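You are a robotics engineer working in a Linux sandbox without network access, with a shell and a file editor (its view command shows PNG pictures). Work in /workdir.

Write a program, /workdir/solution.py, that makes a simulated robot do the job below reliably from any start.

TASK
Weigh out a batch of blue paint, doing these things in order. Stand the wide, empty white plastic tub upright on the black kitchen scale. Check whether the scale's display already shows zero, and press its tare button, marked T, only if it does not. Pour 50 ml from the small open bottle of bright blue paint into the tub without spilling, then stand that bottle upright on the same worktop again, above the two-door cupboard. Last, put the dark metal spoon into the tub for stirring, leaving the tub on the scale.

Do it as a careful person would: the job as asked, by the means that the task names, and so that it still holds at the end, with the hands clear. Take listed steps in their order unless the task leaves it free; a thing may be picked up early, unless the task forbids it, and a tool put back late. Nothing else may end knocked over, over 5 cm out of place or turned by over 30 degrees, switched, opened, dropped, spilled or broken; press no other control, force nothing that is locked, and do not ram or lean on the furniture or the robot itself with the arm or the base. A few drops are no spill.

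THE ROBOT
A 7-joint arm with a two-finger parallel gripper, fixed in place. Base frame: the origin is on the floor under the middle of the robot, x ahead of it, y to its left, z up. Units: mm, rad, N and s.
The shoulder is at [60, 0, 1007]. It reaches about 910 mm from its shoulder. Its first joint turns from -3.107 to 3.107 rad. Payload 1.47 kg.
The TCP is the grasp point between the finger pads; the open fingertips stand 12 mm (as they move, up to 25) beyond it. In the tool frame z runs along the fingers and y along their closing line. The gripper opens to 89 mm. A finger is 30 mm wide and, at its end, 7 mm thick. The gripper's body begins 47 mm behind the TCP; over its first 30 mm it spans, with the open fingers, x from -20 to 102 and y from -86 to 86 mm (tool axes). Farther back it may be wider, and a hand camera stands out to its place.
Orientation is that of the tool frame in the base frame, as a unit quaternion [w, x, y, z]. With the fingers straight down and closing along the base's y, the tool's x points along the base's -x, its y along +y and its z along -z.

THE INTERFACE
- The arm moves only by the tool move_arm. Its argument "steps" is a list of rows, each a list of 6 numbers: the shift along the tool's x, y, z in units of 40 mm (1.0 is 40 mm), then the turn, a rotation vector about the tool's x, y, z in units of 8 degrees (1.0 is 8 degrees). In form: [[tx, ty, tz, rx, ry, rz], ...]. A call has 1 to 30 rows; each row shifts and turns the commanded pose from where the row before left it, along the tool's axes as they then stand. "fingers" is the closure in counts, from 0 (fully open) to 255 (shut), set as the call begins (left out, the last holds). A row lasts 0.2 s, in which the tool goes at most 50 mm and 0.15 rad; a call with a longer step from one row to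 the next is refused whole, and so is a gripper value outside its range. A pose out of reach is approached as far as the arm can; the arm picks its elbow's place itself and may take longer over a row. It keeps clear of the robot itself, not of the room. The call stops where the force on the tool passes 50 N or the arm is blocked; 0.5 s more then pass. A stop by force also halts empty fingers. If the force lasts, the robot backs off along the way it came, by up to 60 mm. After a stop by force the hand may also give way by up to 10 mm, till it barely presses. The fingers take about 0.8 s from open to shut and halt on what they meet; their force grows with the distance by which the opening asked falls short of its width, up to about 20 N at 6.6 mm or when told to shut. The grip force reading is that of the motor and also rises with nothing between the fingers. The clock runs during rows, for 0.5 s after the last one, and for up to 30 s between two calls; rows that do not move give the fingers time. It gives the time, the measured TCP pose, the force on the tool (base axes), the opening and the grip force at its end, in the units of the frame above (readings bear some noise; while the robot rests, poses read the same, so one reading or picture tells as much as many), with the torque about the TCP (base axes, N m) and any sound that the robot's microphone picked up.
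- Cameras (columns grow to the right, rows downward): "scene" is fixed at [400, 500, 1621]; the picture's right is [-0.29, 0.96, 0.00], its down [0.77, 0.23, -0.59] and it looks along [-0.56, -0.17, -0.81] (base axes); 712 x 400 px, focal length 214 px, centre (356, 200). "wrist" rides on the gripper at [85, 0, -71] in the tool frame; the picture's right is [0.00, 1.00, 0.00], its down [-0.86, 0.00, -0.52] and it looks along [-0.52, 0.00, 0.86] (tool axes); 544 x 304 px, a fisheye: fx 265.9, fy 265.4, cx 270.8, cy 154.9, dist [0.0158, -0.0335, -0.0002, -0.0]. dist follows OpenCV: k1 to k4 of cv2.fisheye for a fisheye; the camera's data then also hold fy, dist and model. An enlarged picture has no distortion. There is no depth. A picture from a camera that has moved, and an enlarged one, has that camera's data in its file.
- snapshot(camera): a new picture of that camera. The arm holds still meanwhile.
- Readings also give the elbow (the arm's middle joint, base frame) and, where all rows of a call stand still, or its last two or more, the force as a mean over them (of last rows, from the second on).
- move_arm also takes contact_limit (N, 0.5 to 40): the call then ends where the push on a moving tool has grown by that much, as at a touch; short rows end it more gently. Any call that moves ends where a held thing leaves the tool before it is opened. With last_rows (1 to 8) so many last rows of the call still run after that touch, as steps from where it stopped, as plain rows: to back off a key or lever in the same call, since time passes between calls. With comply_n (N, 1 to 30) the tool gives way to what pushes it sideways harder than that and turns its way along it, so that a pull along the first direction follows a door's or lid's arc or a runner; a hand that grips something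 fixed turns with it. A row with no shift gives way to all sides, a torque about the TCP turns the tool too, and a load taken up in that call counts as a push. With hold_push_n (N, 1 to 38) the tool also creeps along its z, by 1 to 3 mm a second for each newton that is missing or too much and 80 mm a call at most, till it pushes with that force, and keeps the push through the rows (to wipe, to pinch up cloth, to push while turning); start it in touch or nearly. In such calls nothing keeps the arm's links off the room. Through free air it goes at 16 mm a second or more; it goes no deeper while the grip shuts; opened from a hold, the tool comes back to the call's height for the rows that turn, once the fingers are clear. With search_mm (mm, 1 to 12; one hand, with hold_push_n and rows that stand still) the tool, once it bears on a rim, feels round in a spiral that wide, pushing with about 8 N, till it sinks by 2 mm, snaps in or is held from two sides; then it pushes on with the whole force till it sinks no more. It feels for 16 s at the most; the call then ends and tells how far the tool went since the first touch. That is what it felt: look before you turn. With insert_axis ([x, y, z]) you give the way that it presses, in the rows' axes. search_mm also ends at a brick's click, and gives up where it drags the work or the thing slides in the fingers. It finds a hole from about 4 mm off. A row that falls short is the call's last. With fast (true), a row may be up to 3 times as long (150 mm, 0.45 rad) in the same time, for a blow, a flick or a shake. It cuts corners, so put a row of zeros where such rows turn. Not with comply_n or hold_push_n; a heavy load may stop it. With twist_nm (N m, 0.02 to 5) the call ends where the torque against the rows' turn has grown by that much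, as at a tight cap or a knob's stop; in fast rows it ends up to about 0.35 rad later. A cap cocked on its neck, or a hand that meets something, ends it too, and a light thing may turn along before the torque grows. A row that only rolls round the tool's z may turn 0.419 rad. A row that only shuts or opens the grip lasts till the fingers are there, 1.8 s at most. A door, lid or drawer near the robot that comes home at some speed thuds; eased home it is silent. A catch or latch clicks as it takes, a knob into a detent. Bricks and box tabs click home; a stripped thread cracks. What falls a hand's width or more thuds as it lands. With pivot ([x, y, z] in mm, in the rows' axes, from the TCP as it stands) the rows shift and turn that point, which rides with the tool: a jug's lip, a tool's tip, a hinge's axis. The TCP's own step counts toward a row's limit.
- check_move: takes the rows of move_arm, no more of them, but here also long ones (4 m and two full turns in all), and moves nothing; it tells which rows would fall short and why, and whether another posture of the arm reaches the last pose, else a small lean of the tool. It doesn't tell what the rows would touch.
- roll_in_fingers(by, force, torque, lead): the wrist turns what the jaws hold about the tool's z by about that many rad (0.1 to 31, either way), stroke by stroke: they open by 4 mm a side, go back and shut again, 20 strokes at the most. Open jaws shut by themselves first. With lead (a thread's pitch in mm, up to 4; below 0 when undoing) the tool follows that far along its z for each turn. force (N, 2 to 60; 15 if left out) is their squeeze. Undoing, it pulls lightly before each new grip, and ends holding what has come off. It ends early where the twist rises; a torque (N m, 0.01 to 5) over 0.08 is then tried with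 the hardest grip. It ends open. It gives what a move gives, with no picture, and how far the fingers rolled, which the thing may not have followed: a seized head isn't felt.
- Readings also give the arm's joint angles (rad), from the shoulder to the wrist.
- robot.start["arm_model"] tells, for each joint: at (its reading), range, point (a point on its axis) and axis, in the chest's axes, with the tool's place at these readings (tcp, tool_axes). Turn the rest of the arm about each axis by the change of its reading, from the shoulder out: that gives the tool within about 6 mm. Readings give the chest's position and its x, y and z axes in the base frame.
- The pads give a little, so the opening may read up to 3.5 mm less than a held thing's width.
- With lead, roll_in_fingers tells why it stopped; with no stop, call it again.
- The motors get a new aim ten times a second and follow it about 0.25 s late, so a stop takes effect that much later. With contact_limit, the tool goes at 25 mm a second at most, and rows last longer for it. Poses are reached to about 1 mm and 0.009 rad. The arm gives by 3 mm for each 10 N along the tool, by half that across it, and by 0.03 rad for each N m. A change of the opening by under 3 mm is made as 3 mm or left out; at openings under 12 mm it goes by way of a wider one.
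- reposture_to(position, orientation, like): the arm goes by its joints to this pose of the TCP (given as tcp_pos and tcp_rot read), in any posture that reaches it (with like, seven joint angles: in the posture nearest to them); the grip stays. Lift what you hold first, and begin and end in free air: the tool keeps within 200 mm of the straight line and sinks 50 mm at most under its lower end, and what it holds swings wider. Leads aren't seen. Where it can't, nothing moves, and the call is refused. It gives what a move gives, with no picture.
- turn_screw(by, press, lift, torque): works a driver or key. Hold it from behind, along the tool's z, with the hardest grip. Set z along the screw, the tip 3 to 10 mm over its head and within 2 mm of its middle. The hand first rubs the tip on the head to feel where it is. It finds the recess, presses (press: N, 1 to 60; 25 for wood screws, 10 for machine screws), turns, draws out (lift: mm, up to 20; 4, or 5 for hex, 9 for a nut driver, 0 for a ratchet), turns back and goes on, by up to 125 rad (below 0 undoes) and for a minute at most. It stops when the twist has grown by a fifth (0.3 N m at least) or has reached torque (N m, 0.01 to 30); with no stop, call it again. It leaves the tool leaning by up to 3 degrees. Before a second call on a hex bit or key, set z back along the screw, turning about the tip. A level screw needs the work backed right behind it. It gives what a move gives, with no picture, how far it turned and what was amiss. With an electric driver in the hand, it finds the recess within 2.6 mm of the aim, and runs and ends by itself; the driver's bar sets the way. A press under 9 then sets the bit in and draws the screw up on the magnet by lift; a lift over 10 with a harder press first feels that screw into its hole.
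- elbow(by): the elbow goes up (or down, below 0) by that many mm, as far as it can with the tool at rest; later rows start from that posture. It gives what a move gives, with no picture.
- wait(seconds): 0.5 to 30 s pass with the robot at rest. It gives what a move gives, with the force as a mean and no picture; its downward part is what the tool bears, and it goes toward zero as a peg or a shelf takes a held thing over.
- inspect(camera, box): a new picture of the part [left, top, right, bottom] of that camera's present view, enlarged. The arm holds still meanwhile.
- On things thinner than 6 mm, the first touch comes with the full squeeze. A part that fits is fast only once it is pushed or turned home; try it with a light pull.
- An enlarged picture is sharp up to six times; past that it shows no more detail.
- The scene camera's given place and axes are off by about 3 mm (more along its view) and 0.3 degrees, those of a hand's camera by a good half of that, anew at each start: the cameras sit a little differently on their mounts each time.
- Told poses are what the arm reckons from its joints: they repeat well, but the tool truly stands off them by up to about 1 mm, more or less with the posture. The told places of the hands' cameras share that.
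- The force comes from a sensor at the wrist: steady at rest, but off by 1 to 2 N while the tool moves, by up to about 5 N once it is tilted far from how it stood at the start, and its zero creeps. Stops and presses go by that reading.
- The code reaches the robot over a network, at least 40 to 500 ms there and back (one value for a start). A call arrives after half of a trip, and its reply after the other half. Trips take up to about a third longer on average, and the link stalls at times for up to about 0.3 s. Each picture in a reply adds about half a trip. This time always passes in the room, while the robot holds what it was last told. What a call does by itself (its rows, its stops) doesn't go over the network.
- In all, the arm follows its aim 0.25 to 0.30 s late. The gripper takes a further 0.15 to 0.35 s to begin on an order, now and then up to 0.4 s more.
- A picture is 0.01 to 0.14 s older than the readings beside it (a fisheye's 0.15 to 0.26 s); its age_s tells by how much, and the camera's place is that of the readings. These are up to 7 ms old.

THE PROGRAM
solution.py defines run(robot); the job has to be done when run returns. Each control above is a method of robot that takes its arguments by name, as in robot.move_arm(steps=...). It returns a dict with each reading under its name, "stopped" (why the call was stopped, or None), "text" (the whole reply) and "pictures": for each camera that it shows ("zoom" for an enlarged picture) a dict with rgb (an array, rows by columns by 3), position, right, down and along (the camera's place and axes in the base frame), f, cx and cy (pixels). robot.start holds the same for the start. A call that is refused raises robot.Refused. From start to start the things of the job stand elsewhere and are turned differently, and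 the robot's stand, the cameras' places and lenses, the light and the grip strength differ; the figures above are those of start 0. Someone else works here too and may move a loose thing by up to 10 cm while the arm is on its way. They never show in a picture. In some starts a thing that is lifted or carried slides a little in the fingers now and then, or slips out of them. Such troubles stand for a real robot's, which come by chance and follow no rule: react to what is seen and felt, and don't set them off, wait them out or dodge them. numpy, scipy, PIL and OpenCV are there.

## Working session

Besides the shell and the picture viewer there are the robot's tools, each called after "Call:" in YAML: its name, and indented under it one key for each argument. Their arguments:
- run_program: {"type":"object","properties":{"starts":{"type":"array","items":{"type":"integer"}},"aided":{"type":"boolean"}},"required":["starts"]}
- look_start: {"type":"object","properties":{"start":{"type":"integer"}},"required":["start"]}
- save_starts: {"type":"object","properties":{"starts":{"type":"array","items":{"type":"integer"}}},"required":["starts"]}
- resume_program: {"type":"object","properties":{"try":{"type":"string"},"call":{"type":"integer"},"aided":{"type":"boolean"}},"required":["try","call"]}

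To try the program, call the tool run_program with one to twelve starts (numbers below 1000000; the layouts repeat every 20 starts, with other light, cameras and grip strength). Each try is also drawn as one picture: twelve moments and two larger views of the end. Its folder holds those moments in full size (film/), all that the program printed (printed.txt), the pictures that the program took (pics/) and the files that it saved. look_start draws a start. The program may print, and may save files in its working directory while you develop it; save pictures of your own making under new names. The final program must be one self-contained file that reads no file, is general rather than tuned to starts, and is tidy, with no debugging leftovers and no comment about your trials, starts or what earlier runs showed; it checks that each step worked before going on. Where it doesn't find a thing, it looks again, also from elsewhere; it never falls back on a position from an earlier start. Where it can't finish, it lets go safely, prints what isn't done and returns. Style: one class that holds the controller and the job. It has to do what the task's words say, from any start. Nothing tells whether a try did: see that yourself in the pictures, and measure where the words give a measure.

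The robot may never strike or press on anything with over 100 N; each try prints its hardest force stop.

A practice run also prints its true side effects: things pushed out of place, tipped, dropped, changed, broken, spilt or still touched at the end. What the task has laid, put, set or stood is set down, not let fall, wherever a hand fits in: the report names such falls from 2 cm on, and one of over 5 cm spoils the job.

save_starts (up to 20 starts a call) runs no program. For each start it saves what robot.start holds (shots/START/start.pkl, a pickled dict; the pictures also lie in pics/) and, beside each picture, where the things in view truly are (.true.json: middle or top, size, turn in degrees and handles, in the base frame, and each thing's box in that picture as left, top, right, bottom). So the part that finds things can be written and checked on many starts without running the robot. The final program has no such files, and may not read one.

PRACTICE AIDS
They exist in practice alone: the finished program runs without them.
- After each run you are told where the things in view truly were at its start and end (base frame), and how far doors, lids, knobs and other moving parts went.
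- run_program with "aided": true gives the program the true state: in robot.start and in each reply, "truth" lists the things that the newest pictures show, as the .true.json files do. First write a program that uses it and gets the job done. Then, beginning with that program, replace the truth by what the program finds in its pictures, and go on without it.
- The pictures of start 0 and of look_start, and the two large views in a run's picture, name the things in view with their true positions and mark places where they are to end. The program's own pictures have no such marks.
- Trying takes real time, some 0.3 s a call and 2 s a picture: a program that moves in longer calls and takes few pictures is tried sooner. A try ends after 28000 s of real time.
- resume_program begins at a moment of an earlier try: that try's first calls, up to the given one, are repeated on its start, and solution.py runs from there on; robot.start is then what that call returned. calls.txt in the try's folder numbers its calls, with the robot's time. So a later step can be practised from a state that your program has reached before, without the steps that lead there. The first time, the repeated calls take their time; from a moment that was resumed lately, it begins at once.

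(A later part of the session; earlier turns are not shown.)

Call:
run_program:
  starts: [32,20,24,27,29,30,31,33,34,36,37,39]
  aided: true

```text
start 32: the program ran to its end; ended at 375 s after 268 calls; force stops 0; side effects: none; picture: runs/020_start32/film.png
truly, at the start (base frame, mm): rinse tub middle [412.0, -203.0, 930.0], turned -122.0 degrees; kitchen scale pan top [538.0, 17.0, 888.0], turned -90.0 degrees; kitchen scale tare button middle [434.0, -38.0, 889.0], slid to -0.0 (shut 0.0, open 2.0); cyan paint bottle middle [665.0, -178.0, 930.0], turned 17.0 degrees; paint cupboard worktop top [558.0, -21.0, 870.0], turned -90.0 degrees; old spoon middle [397.0, -409.0, 872.0], turned -118.0 degrees
truly, at the end (base frame, mm): rinse tub middle [537.0, 17.0, 948.0], turned -121.0 degrees; kitchen scale pan top [538.0, 17.0, 888.0], turned -90.0 degrees; kitchen scale tare button middle [434.0, -38.0, 889.0], slid to -0.0 (shut 0.0, open 2.0); cyan paint bottle middle [664.0, -185.0, 930.0], turned 21.0 degrees; paint cupboard worktop top [558.0, -21.0, 870.0], turned -90.0 degrees; old spoon middle [542.0, -7.0, 953.0], turned -75.0 degrees; kitchen scale middle [520.0, 17.0, 879.0], turned -90.0 degrees; white nozzle tip middle [670.0, -253.0, 1077.0], turned -90.0 degrees; white nozzle cap middle [670.0, -253.0, 1053.0], turned -90.0 degrees
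truly, parts that move: kitchen scale tare button slides from 0 (shut) to 2 (open) mm: -0 at the start, -0 to 1.7 on the way, -0 at the end

start 20: the program ran to its end; ended at 371 s after 253 calls; force stops 0; side effects: none; picture: runs/020_start20/film.png
truly, at the start (base frame, mm): rinse tub middle [296.0, 346.0, 930.0], turned -66.0 degrees; kitchen scale pan top [213.0, 619.0, 888.0], turned -45.0 degrees; kitchen scale tare button middle [178.0, 506.0, 889.0], slid to -0.0 (shut 0.0, open 2.0); cyan paint bottle middle [366.0, 462.0, 930.0], turned -11.0 degrees; paint cupboard worktop top [480.0, 380.0, 870.0], turned -45.0 degrees; old spoon middle [548.0, 85.0, 873.0], turned -106.0 degrees
truly, at the end (base frame, mm): rinse tub middle [210.0, 618.0, 948.0], turned -71.0 degrees; kitchen scale pan top [213.0, 619.0, 888.0], turned -45.0 degrees; kitchen scale tare button middle [178.0, 506.0, 889.0], slid to -0.0 (shut 0.0, open 2.0); cyan paint bottle middle [366.0, 461.0, 930.0], turned -9.0 degrees; paint cupboard worktop top [480.0, 380.0, 870.0], turned -45.0 degrees; old spoon middle [199.0, 650.0, 957.0], turned 106.0 degrees; kitchen scale middle [200.0, 606.0, 879.0], turned -45.0 degrees; mixing cup middle [-7.0, 672.0, 917.0], turned 45.0 degrees
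truly, parts that move: kitchen scale tare button slides from 0 (shut) to 2 (open) mm: -0 at the start, -0 to 1.7 on the way, -0 at the end

start 24: the program ran to its end; ended at 361 s after 253 calls; force stops 0; side effects: none; picture: runs/020_start24/film.png
truly, at the start (base frame, mm): rinse tub middle [513.0, 181.0, 930.0], turned 116.0 degrees; kitchen scale pan top [405.0, 356.0, 888.0], turned -45.0 degrees; kitchen scale tare button middle [370.0, 244.0, 889.0], slid to -0.0 (shut 0.0, open 2.0); cyan paint bottle middle [689.0, 66.0, 930.0], turned 34.0 degrees; paint cupboard worktop top [445.0, 344.0, 870.0], turned -45.0 degrees; old spoon middle [548.0, -70.0, 873.0], turned -68.0 degrees; kitchen scale middle [392.0, 344.0, 879.0], turned -45.0 degrees; white nozzle cap middle [689.0, 259.0, 1053.0], turned -45.0 degrees
truly, at the end (base frame, mm): rinse tub middle [406.0, 356.0, 948.0], turned 116.0 degrees; kitchen scale pan top [405.0, 356.0, 888.0], turned -45.0 degrees; kitchen scale tare button middle [370.0, 244.0, 889.0], slid to -0.0 (shut 0.0, open 2.0); cyan paint bottle middle [693.0, 69.0, 930.0], turned 35.0 degrees; paint cupboard worktop top [445.0, 344.0, 870.0], turned -45.0 degrees; old spoon middle [410.0, 375.0, 951.0], turned 75.0 degrees; kitchen scale middle [392.0, 344.0, 879.0], turned -45.0 degrees; white nozzle tip middle [689.0, 259.0, 1077.0], turned -45.0 degrees; white nozzle cap middle [689.0, 259.0, 1053.0], turned -45.0 degrees
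truly, parts that move: kitchen scale tare button slides from 0 (shut) to 2 (open) mm: -0 at the start, -0 to 1.6 on the way, -0 at the end; right paint cupboard door turns from 0 (shut) to 108 (open) degrees: 0 at the start, 0 to 0 on the way, 0 at the end

start 27: the program ran to its end; ended at 380 s after 238 calls; force stops 0; side effects: none; picture: runs/020_start27/film.png
truly, at the start (base frame, mm): rinse tub middle [450.0, -115.0, 930.0], turned -102.0 degrees; kitchen scale pan top [538.0, 66.0, 888.0], turned -90.0 degrees; kitchen scale tare button middle [434.0, 11.0, 889.0], slid to -0.0 (shut 0.0, open 2.0); cyan paint bottle middle [425.0, -387.0, 930.0], turned 4.0 degrees; paint cupboard worktop top [558.0, -21.0, 870.0], turned -90.0 degrees; old spoon middle [291.0, -318.0, 873.0], turned -92.0 degrees; white nozzle cap middle [670.0, -204.0, 1053.0], turned -90.0 degrees; cyan bottle cap middle [600.0, -300.0, 885.0], turned 0.0 degrees; white bottle cap middle [730.0, -324.0, 1015.0], turned -90.0 degrees; white squeeze bottle middle [670.0, -204.0, 955.0], turned -90.0 degrees
truly, at the end (base frame, mm): rinse tub middle [538.0, 63.0, 948.0], turned -102.0 degrees; kitchen scale pan top [538.0, 66.0, 888.0], turned -90.0 degrees; kitchen scale tare button middle [434.0, 11.0, 889.0], slid to -0.0 (shut 0.0, open 2.0); cyan paint bottle middle [425.0, -386.0, 930.0], turned 7.0 degrees; paint cupboard worktop top [558.0, -21.0, 870.0], turned -90.0 degrees; old spoon middle [555.0, 70.0, 950.0], turned 31.0 degrees; kitchen scale middle [520.0, 66.0, 879.0], turned -90.0 degrees; white nozzle tip middle [670.0, -204.0, 1077.0], turned -90.0 degrees; white nozzle cap middle [670.0, -204.0, 1053.0], turned -90.0 degrees
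truly, parts that move: kitchen scale tare button slides from 0 (shut) to 2 (open) mm: -0 at the start, -0 to 1.7 on the way, -0 at the end; right paint cupboard door turns from 0 (shut) to 108 (open) degrees: 0 at the start, 0 to 0 on the way, 0 at the end

start 29: the program ran to its end; ended at 455 s after 262 calls; force stops 0; side effects: none; picture: runs/020_start29/film.png
truly, at the start (base frame, mm): rinse tub middle [257.0, 369.0, 930.0], turned -123.0 degrees; kitchen scale pan top [217.0, 571.0, 888.0], turned -45.0 degrees; kitchen scale tare button middle [183.0, 458.0, 889.0], slid to -0.0 (shut 0.0, open 2.0); cyan paint bottle middle [363.0, 504.0, 930.0], turned -54.0 degrees; paint cupboard worktop top [445.0, 486.0, 870.0], turned -45.0 degrees; old spoon middle [495.0, 246.0, 873.0], turned -117.0 degrees
truly, at the end (base frame, mm): rinse tub middle [216.0, 571.0, 948.0], turned -106.0 degrees; kitchen scale pan top [217.0, 571.0, 888.0], turned -45.0 degrees; kitchen scale tare button middle [183.0, 458.0, 889.0], slid to -0.0 (shut 0.0, open 2.0); cyan paint bottle middle [366.0, 506.0, 930.0], turned -59.0 degrees; paint cupboard worktop top [445.0, 486.0, 870.0], turned -45.0 degrees; old spoon middle [236.0, 572.0, 951.0], turned -1.0 degrees; kitchen scale middle [204.0, 558.0, 879.0], turned -45.0 degrees
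truly, parts that move: kitchen scale tare button slides from 0 (shut) to 2 (open) mm: -0 at the start, -0 to 1.6 on the way, -0 at the end; left paint cupboard door turns from 0 (shut) to 108 (open) degrees: 0 at the start, 0 to 0 on the way, 0 at the end

start 30: the program ran to its end; ended at 352 s after 252 calls; force stops 0; side effects: none; picture: runs/020_start30/film.png
truly, at the start (base frame, mm): rinse tub middle [316.0, 450.0, 930.0], turned -40.0 degrees; kitchen scale pan top [215.0, 687.0, 888.0], turned -45.0 degrees; kitchen scale tare button middle [180.0, 575.0, 889.0], slid to -0.0 (shut 0.0, open 2.0); cyan paint bottle middle [498.0, 221.0, 930.0], turned -159.0 degrees; paint cupboard worktop top [480.0, 450.0, 870.0], turned -45.0 degrees; old spoon middle [192.0, 358.0, 873.0], turned -38.0 degrees; white nozzle cap middle [499.0, 590.0, 1053.0], turned -45.0 degrees
truly, at the end (base frame, mm): rinse tub middle [215.0, 688.0, 948.0], turned -25.0 degrees; kitchen scale pan top [215.0, 687.0, 888.0], turned -45.0 degrees; kitchen scale tare button middle [180.0, 575.0, 889.0], slid to -0.0 (shut 0.0, open 2.0); cyan paint bottle middle [499.0, 221.0, 930.0], turned -167.0 degrees; paint cupboard worktop top [480.0, 450.0, 870.0], turned -45.0 degrees; old spoon middle [221.0, 710.0, 952.0], turned 75.0 degrees
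truly, parts that move: kitchen scale tare button slides from 0 (shut) to 2 (open) mm: -0 at the start, -0 to 1.7 on the way, -0 at the end

start 31: the program ran to its end; ended at 369 s after 244 calls; force stops 0; side effects: none; picture: runs/020_start31/film.png
truly, at the start (base frame, mm): rinse tub middle [337.0, 517.0, 930.0], turned 10.0 degrees; kitchen scale pan top [220.0, 682.0, 888.0], turned -45.0 degrees; kitchen scale tare button middle [185.0, 570.0, 889.0], slid to -0.0 (shut 0.0, open 2.0); cyan paint bottle middle [409.0, 372.0, 930.0], turned 153.0 degrees; paint cupboard worktop top [445.0, 486.0, 870.0], turned -45.0 degrees; old spoon middle [509.0, 263.0, 873.0], turned -87.0 degrees
truly, at the end (base frame, mm): rinse tub middle [217.0, 685.0, 948.0], turned 10.0 degrees; kitchen scale pan top [220.0, 682.0, 888.0], turned -45.0 degrees; kitchen scale tare button middle [185.0, 570.0, 889.0], slid to -0.0 (shut 0.0, open 2.0); cyan paint bottle middle [409.0, 372.0, 930.0], turned 148.0 degrees; paint cupboard worktop top [445.0, 486.0, 870.0], turned -45.0 degrees; old spoon middle [219.0, 713.0, 955.0], turned 91.0 degrees
truly, parts that move: kitchen scale tare button slides from 0 (shut) to 2 (open) mm: -0 at the start, -0 to 1.6 on the way, -0 at the end

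start 33: the program ran to its end; ended at 337 s after 248 calls; force stops 0; side effects: none; picture: runs/020_start33/film.png
truly, at the start (base frame, mm): rinse tub middle [381.0, 500.0, 930.0], turned -82.0 degrees; kitchen scale pan top [245.0, 658.0, 888.0], turned -45.0 degrees; kitchen scale tare button middle [210.0, 545.0, 889.0], slid to -0.0 (shut 0.0, open 2.0); cyan paint bottle middle [555.0, 419.0, 930.0], turned -60.0 degrees; paint cupboard worktop top [480.0, 450.0, 870.0], turned -45.0 degrees; old spoon middle [350.0, 269.0, 873.0], turned 54.0 degrees; white nozzle tip middle [529.0, 560.0, 1077.0], turned -45.0 degrees; white nozzle cap middle [529.0, 560.0, 1053.0], turned -45.0 degrees
truly, at the end (base frame, mm): rinse tub middle [244.0, 659.0, 948.0], turned -82.0 degrees; kitchen scale pan top [245.0, 658.0, 888.0], turned -45.0 degrees; kitchen scale tare button middle [210.0, 545.0, 889.0], slid to -0.0 (shut 0.0, open 2.0); cyan paint bottle middle [556.0, 419.0, 930.0], turned -61.0 degrees; paint cupboard worktop top [480.0, 450.0, 870.0], turned -45.0 degrees; old spoon middle [239.0, 677.0, 951.0], turned 106.0 degrees
truly, parts that move: kitchen scale tare button slides from 0 (shut) to 2 (open) mm: -0 at the start, -0 to 1.6 on the way, -0 at the end

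start 34: the program ran to its end; ended at 364 s after 248 calls; force stops 0; side effects: none; picture: runs/020_start34/film.png
truly, at the start (base frame, mm): rinse tub middle [296.0, 351.0, 930.0], turned 44.0 degrees; kitchen scale pan top [276.0, 626.0, 888.0], turned -45.0 degrees; kitchen scale tare button middle [242.0, 513.0, 889.0], slid to -0.0 (shut 0.0, open 2.0); cyan paint bottle middle [433.0, 327.0, 930.0], turned 154.0 degrees; paint cupboard worktop top [480.0, 450.0, 870.0], turned -45.0 degrees; old spoon middle [588.0, 360.0, 873.0], turned 77.0 degrees
truly, at the end (base frame, mm): rinse tub middle [278.0, 624.0, 948.0], turned 44.0 degrees; kitchen scale pan top [276.0, 626.0, 888.0], turned -45.0 degrees; kitchen scale tare button middle [242.0, 513.0, 889.0], slid to -0.0 (shut 0.0, open 2.0); cyan paint bottle middle [434.0, 330.0, 930.0], turned 154.0 degrees; paint cupboard worktop top [480.0, 450.0, 870.0], turned -45.0 degrees; old spoon middle [293.0, 637.0, 951.0], turned 45.0 degrees; kitchen scale middle [264.0, 613.0, 879.0], turned -45.0 degrees
truly, parts that move: kitchen scale tare button slides from 0 (shut) to 2 (open) mm: -0 at the start, -0 to 2 on the way, -0 at the end

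start 36: the program ran to its end; ended at 367 s after 242 calls; force stops 0; side effects: none; picture: runs/020_start36/film.png
truly, at the start (base frame, mm): rinse tub middle [389.0, 178.0, 930.0], turned 28.0 degrees; kitchen scale pan top [309.0, 522.0, 888.0], turned -45.0 degrees; kitchen scale tare button middle [274.0, 410.0, 889.0], slid to -0.0 (shut 0.0, open 2.0); cyan paint bottle middle [642.0, 129.0, 930.0], turned 10.0 degrees; paint cupboard worktop top [445.0, 415.0, 870.0], turned -45.0 degrees; old spoon middle [487.0, 318.0, 873.0], turned 132.0 degrees; white nozzle tip middle [593.0, 425.0, 1077.0], turned -45.0 degrees
truly, at the end (base frame, mm): rinse tub middle [311.0, 522.0, 948.0], turned 27.0 degrees; kitchen scale pan top [309.0, 522.0, 888.0], turned -45.0 degrees; kitchen scale tare button middle [274.0, 410.0, 889.0], slid to -0.0 (shut 0.0, open 2.0); cyan paint bottle middle [643.0, 131.0, 930.0], turned 11.0 degrees; paint cupboard worktop top [445.0, 415.0, 870.0], turned -45.0 degrees; old spoon middle [293.0, 532.0, 951.0], turned 150.0 degrees; kitchen scale middle [296.0, 510.0, 879.0], turned -45.0 degrees
truly, parts that move: kitchen scale tare button slides from 0 (shut) to 2 (open) mm: -0 at the start, -0 to 1.7 on the way, -0 at the end

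start 37: the program ran to its end; ended at 331 s after 242 calls; force stops 0; side effects: none; picture: runs/020_start37/film.png
truly, at the start (base frame, mm): rinse tub middle [385.0, 399.0, 930.0], turned 9.0 degrees; kitchen scale pan top [270.0, 562.0, 888.0], turned -45.0 degrees; kitchen scale tare button middle [235.0, 450.0, 889.0], slid to -0.0 (shut 0.0, open 2.0); cyan paint bottle middle [465.0, 125.0, 930.0], turned 79.0 degrees; paint cupboard worktop top [480.0, 380.0, 870.0], turned -45.0 degrees; old spoon middle [583.0, 214.0, 873.0], turned 56.0 degrees; white nozzle cap middle [554.0, 464.0, 1053.0], turned -45.0 degrees; kitchen scale middle [257.0, 549.0, 879.0], turned -45.0 degrees; white squeeze bottle middle [554.0, 464.0, 955.0], turned -45.0 degrees
truly, at the end (base frame, mm): rinse tub middle [268.0, 561.0, 948.0], turned 9.0 degrees; kitchen scale pan top [270.0, 562.0, 888.0], turned -45.0 degrees; kitchen scale tare button middle [235.0, 450.0, 889.0], slid to -0.0 (shut 0.0, open 2.0); cyan paint bottle middle [466.0, 126.0, 930.0], turned 75.0 degrees; paint cupboard worktop top [480.0, 380.0, 870.0], turned -45.0 degrees; old spoon middle [262.0, 582.0, 952.0], turned 105.0 degrees; kitchen scale middle [257.0, 549.0, 879.0], turned -45.0 degrees; mixing cup middle [-7.0, 672.0, 917.0], turned 45.0 degrees
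truly, parts that move: kitchen scale tare button slides from 0 (shut) to 2 (open) mm: -0 at the start, -0 to 1.6 on the way, -0 at the end

start 39: the program ran to its end; ended at 406 s after 241 calls; force stops 0; side effects: none; picture: runs/020_start39/film.png
truly, at the start (base frame, mm): rinse tub middle [387.0, 395.0, 930.0], turned -54.0 degrees; kitchen scale pan top [243.0, 518.0, 888.0], turned -45.0 degrees; kitchen scale tare button middle [208.0, 406.0, 889.0], slid to -0.0 (shut 0.0, open 2.0); cyan paint bottle middle [447.0, 276.0, 930.0], turned 27.0 degrees; paint cupboard worktop top [445.0, 344.0, 870.0], turned -45.0 degrees; old spoon middle [571.0, 173.0, 873.0], turned 46.0 degrees; white nozzle tip middle [527.0, 421.0, 1077.0], turned -45.0 degrees; white nozzle cap middle [527.0, 421.0, 1053.0], turned -45.0 degrees
truly, at the end (base frame, mm): rinse tub middle [246.0, 519.0, 948.0], turned -54.0 degrees; kitchen scale pan top [243.0, 518.0, 888.0], turned -45.0 degrees; kitchen scale tare button middle [208.0, 406.0, 889.0], slid to -0.0 (shut 0.0, open 2.0); cyan paint bottle middle [447.0, 276.0, 930.0], turned 26.0 degrees; paint cupboard worktop top [445.0, 344.0, 870.0], turned -45.0 degrees; old spoon middle [254.0, 536.0, 951.0], turned 60.0 degrees; kitchen scale middle [230.0, 506.0, 879.0], turned -45.0 degrees; mixing cup middle [-42.0, 636.0, 917.0], turned 45.0 degrees; mixing cup middle [71.0, 693.0, 917.0], turned 45.0 degrees
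truly, parts that move: kitchen scale tare button slides from 0 (shut) to 2 (open) mm: -0 at the start, -0 to 1.6 on the way, -0 at the end
```

```bash
cd /workdir; cp -r src /tmp/src_bak2; cp job.py /workdir/job_020.py; for d in runs/020_*; do echo "$(basename $d) $(grep -h 'TROUBLE\|Not done\|not seen\|CHECK\|thud\|left the tool\|Traceback' $d/log.txt | cut -c1-170 | uniq -c) $(grep -h "== -> \(weigh\|interrupt\)" $d/log.txt | awk '{printf "%s%s ", substr($3,1,1), $4}') None:$(grep -c 'READ.*None' $d/log.txt) notfound:$(grep -c 'FIND.*False' $d/log.txt)"; done; grep -h "FIND.*False" runs/020_*/log.txt | sort | uniq -c
```

```text
020_start20  w35 w0 w0 i47 i53 i56 w56 w86  None:0 notfound:0
020_start24  w35 w0 w0 i48 i52 i53 i54 w54 w83  None:0 notfound:0
020_start27  w35 w0 w0 i50 i54 w54 w83  None:0 notfound:0
020_start29  w35 w0 w0 i48 i52 i52 i55 w55 w85  None:0 notfound:1
020_start30  w35 w0 w0 i48 i52 i55 w55 w85  None:0 notfound:0
020_start31  w35 w0 w0 i47 i53 i55 w55 w85  None:0 notfound:0
020_start32  w35 w0 w0 i47 i52 i55 w55 w85  None:0 notfound:2
020_start33  w35 w0 w0 i47 i52 i53 i56 w56 w85  None:0 notfound:0
020_start34  w35 w0 w0 i47 i55 w55 w85  None:0 notfound:0
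020_start36  w35 w0 w0 i48 i54 w54 w84  None:0 notfound:0
020_start37  w35 w0 w0 i49 i55 w55 w85  None:0 notfound:0
020_start39  w35 w0 w0 i48 i54 w54 w84  None:0 notfound:1
      2 FIND spoon 5 [0.51] False 
      1 FIND spoon 5 [0.5] False 
      1 FIND tub 5 [0.32 0.29] False 
```

View /workdir/runs/020_start20/film.png

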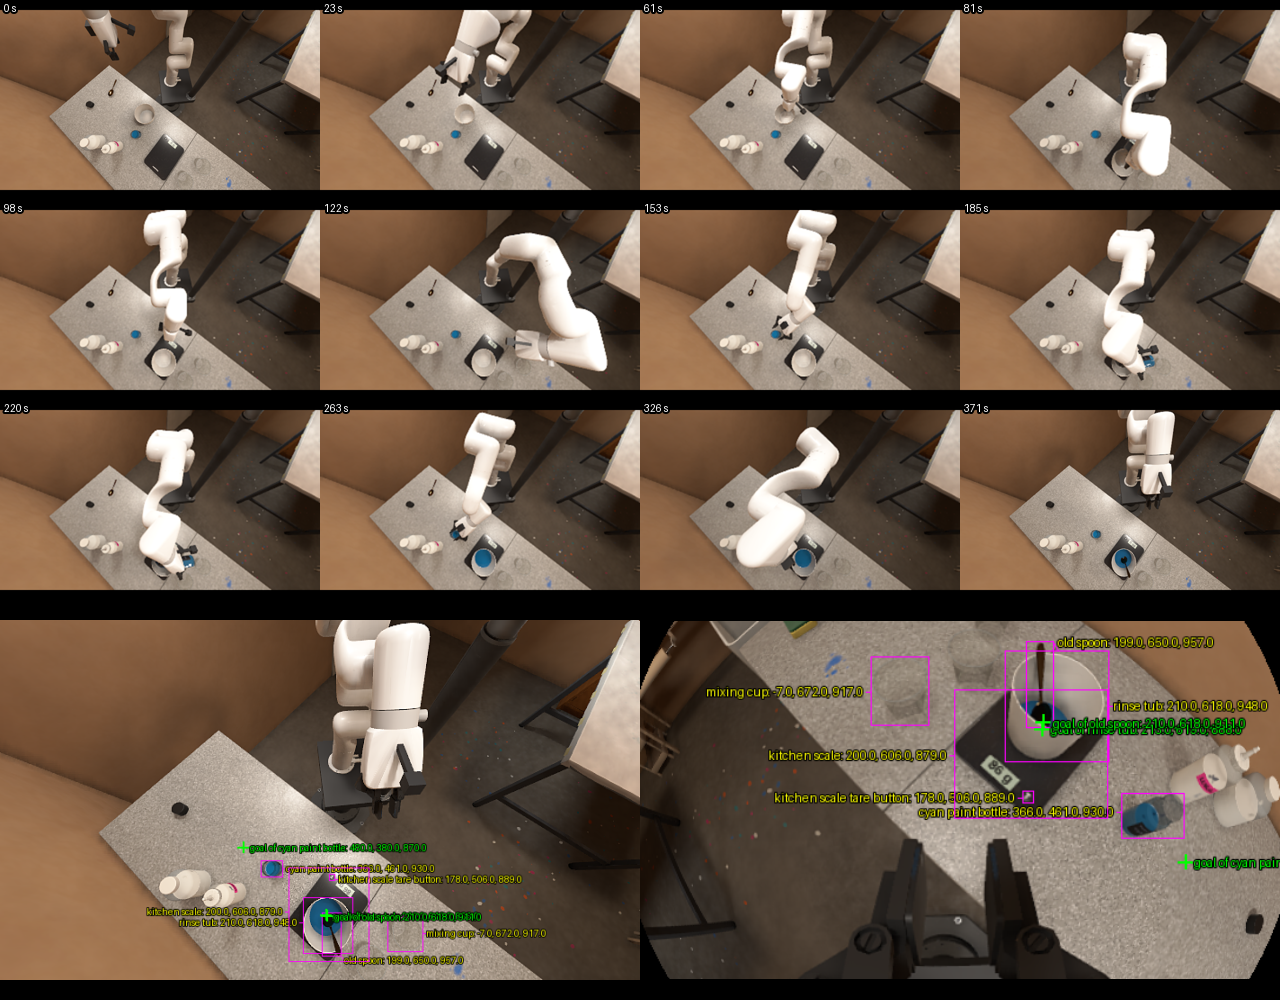

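```bash
cd /workdir && cat tools/build.sh && wc -l src/*.py
```

```text
#!/bin/bash
# build.sh        -> final program; build.sh dev X -> with the dev hooks of tools/X.py
cd /workdir
cat src/*.py > job.py
if [ "$1" = dev ]; then cat job.py > solution.py; printf '\nimport sys; sys.path.insert(0,"/workdir/tools")\nexec(open("/workdir/tools/%s.py").read())\n' "${2:-hook}" >> solution.py; else cp job.py solution.py; fi
python3 -m pyflakes job.py 2>/dev/null; python3 -c "import ast;ast.parse(open('/workdir/solution.py').read())"
  117 src/a_head.py
  370 src/b_core.py
  459 src/c_vision.py
  497 src/d_job.py
 1443 total
```

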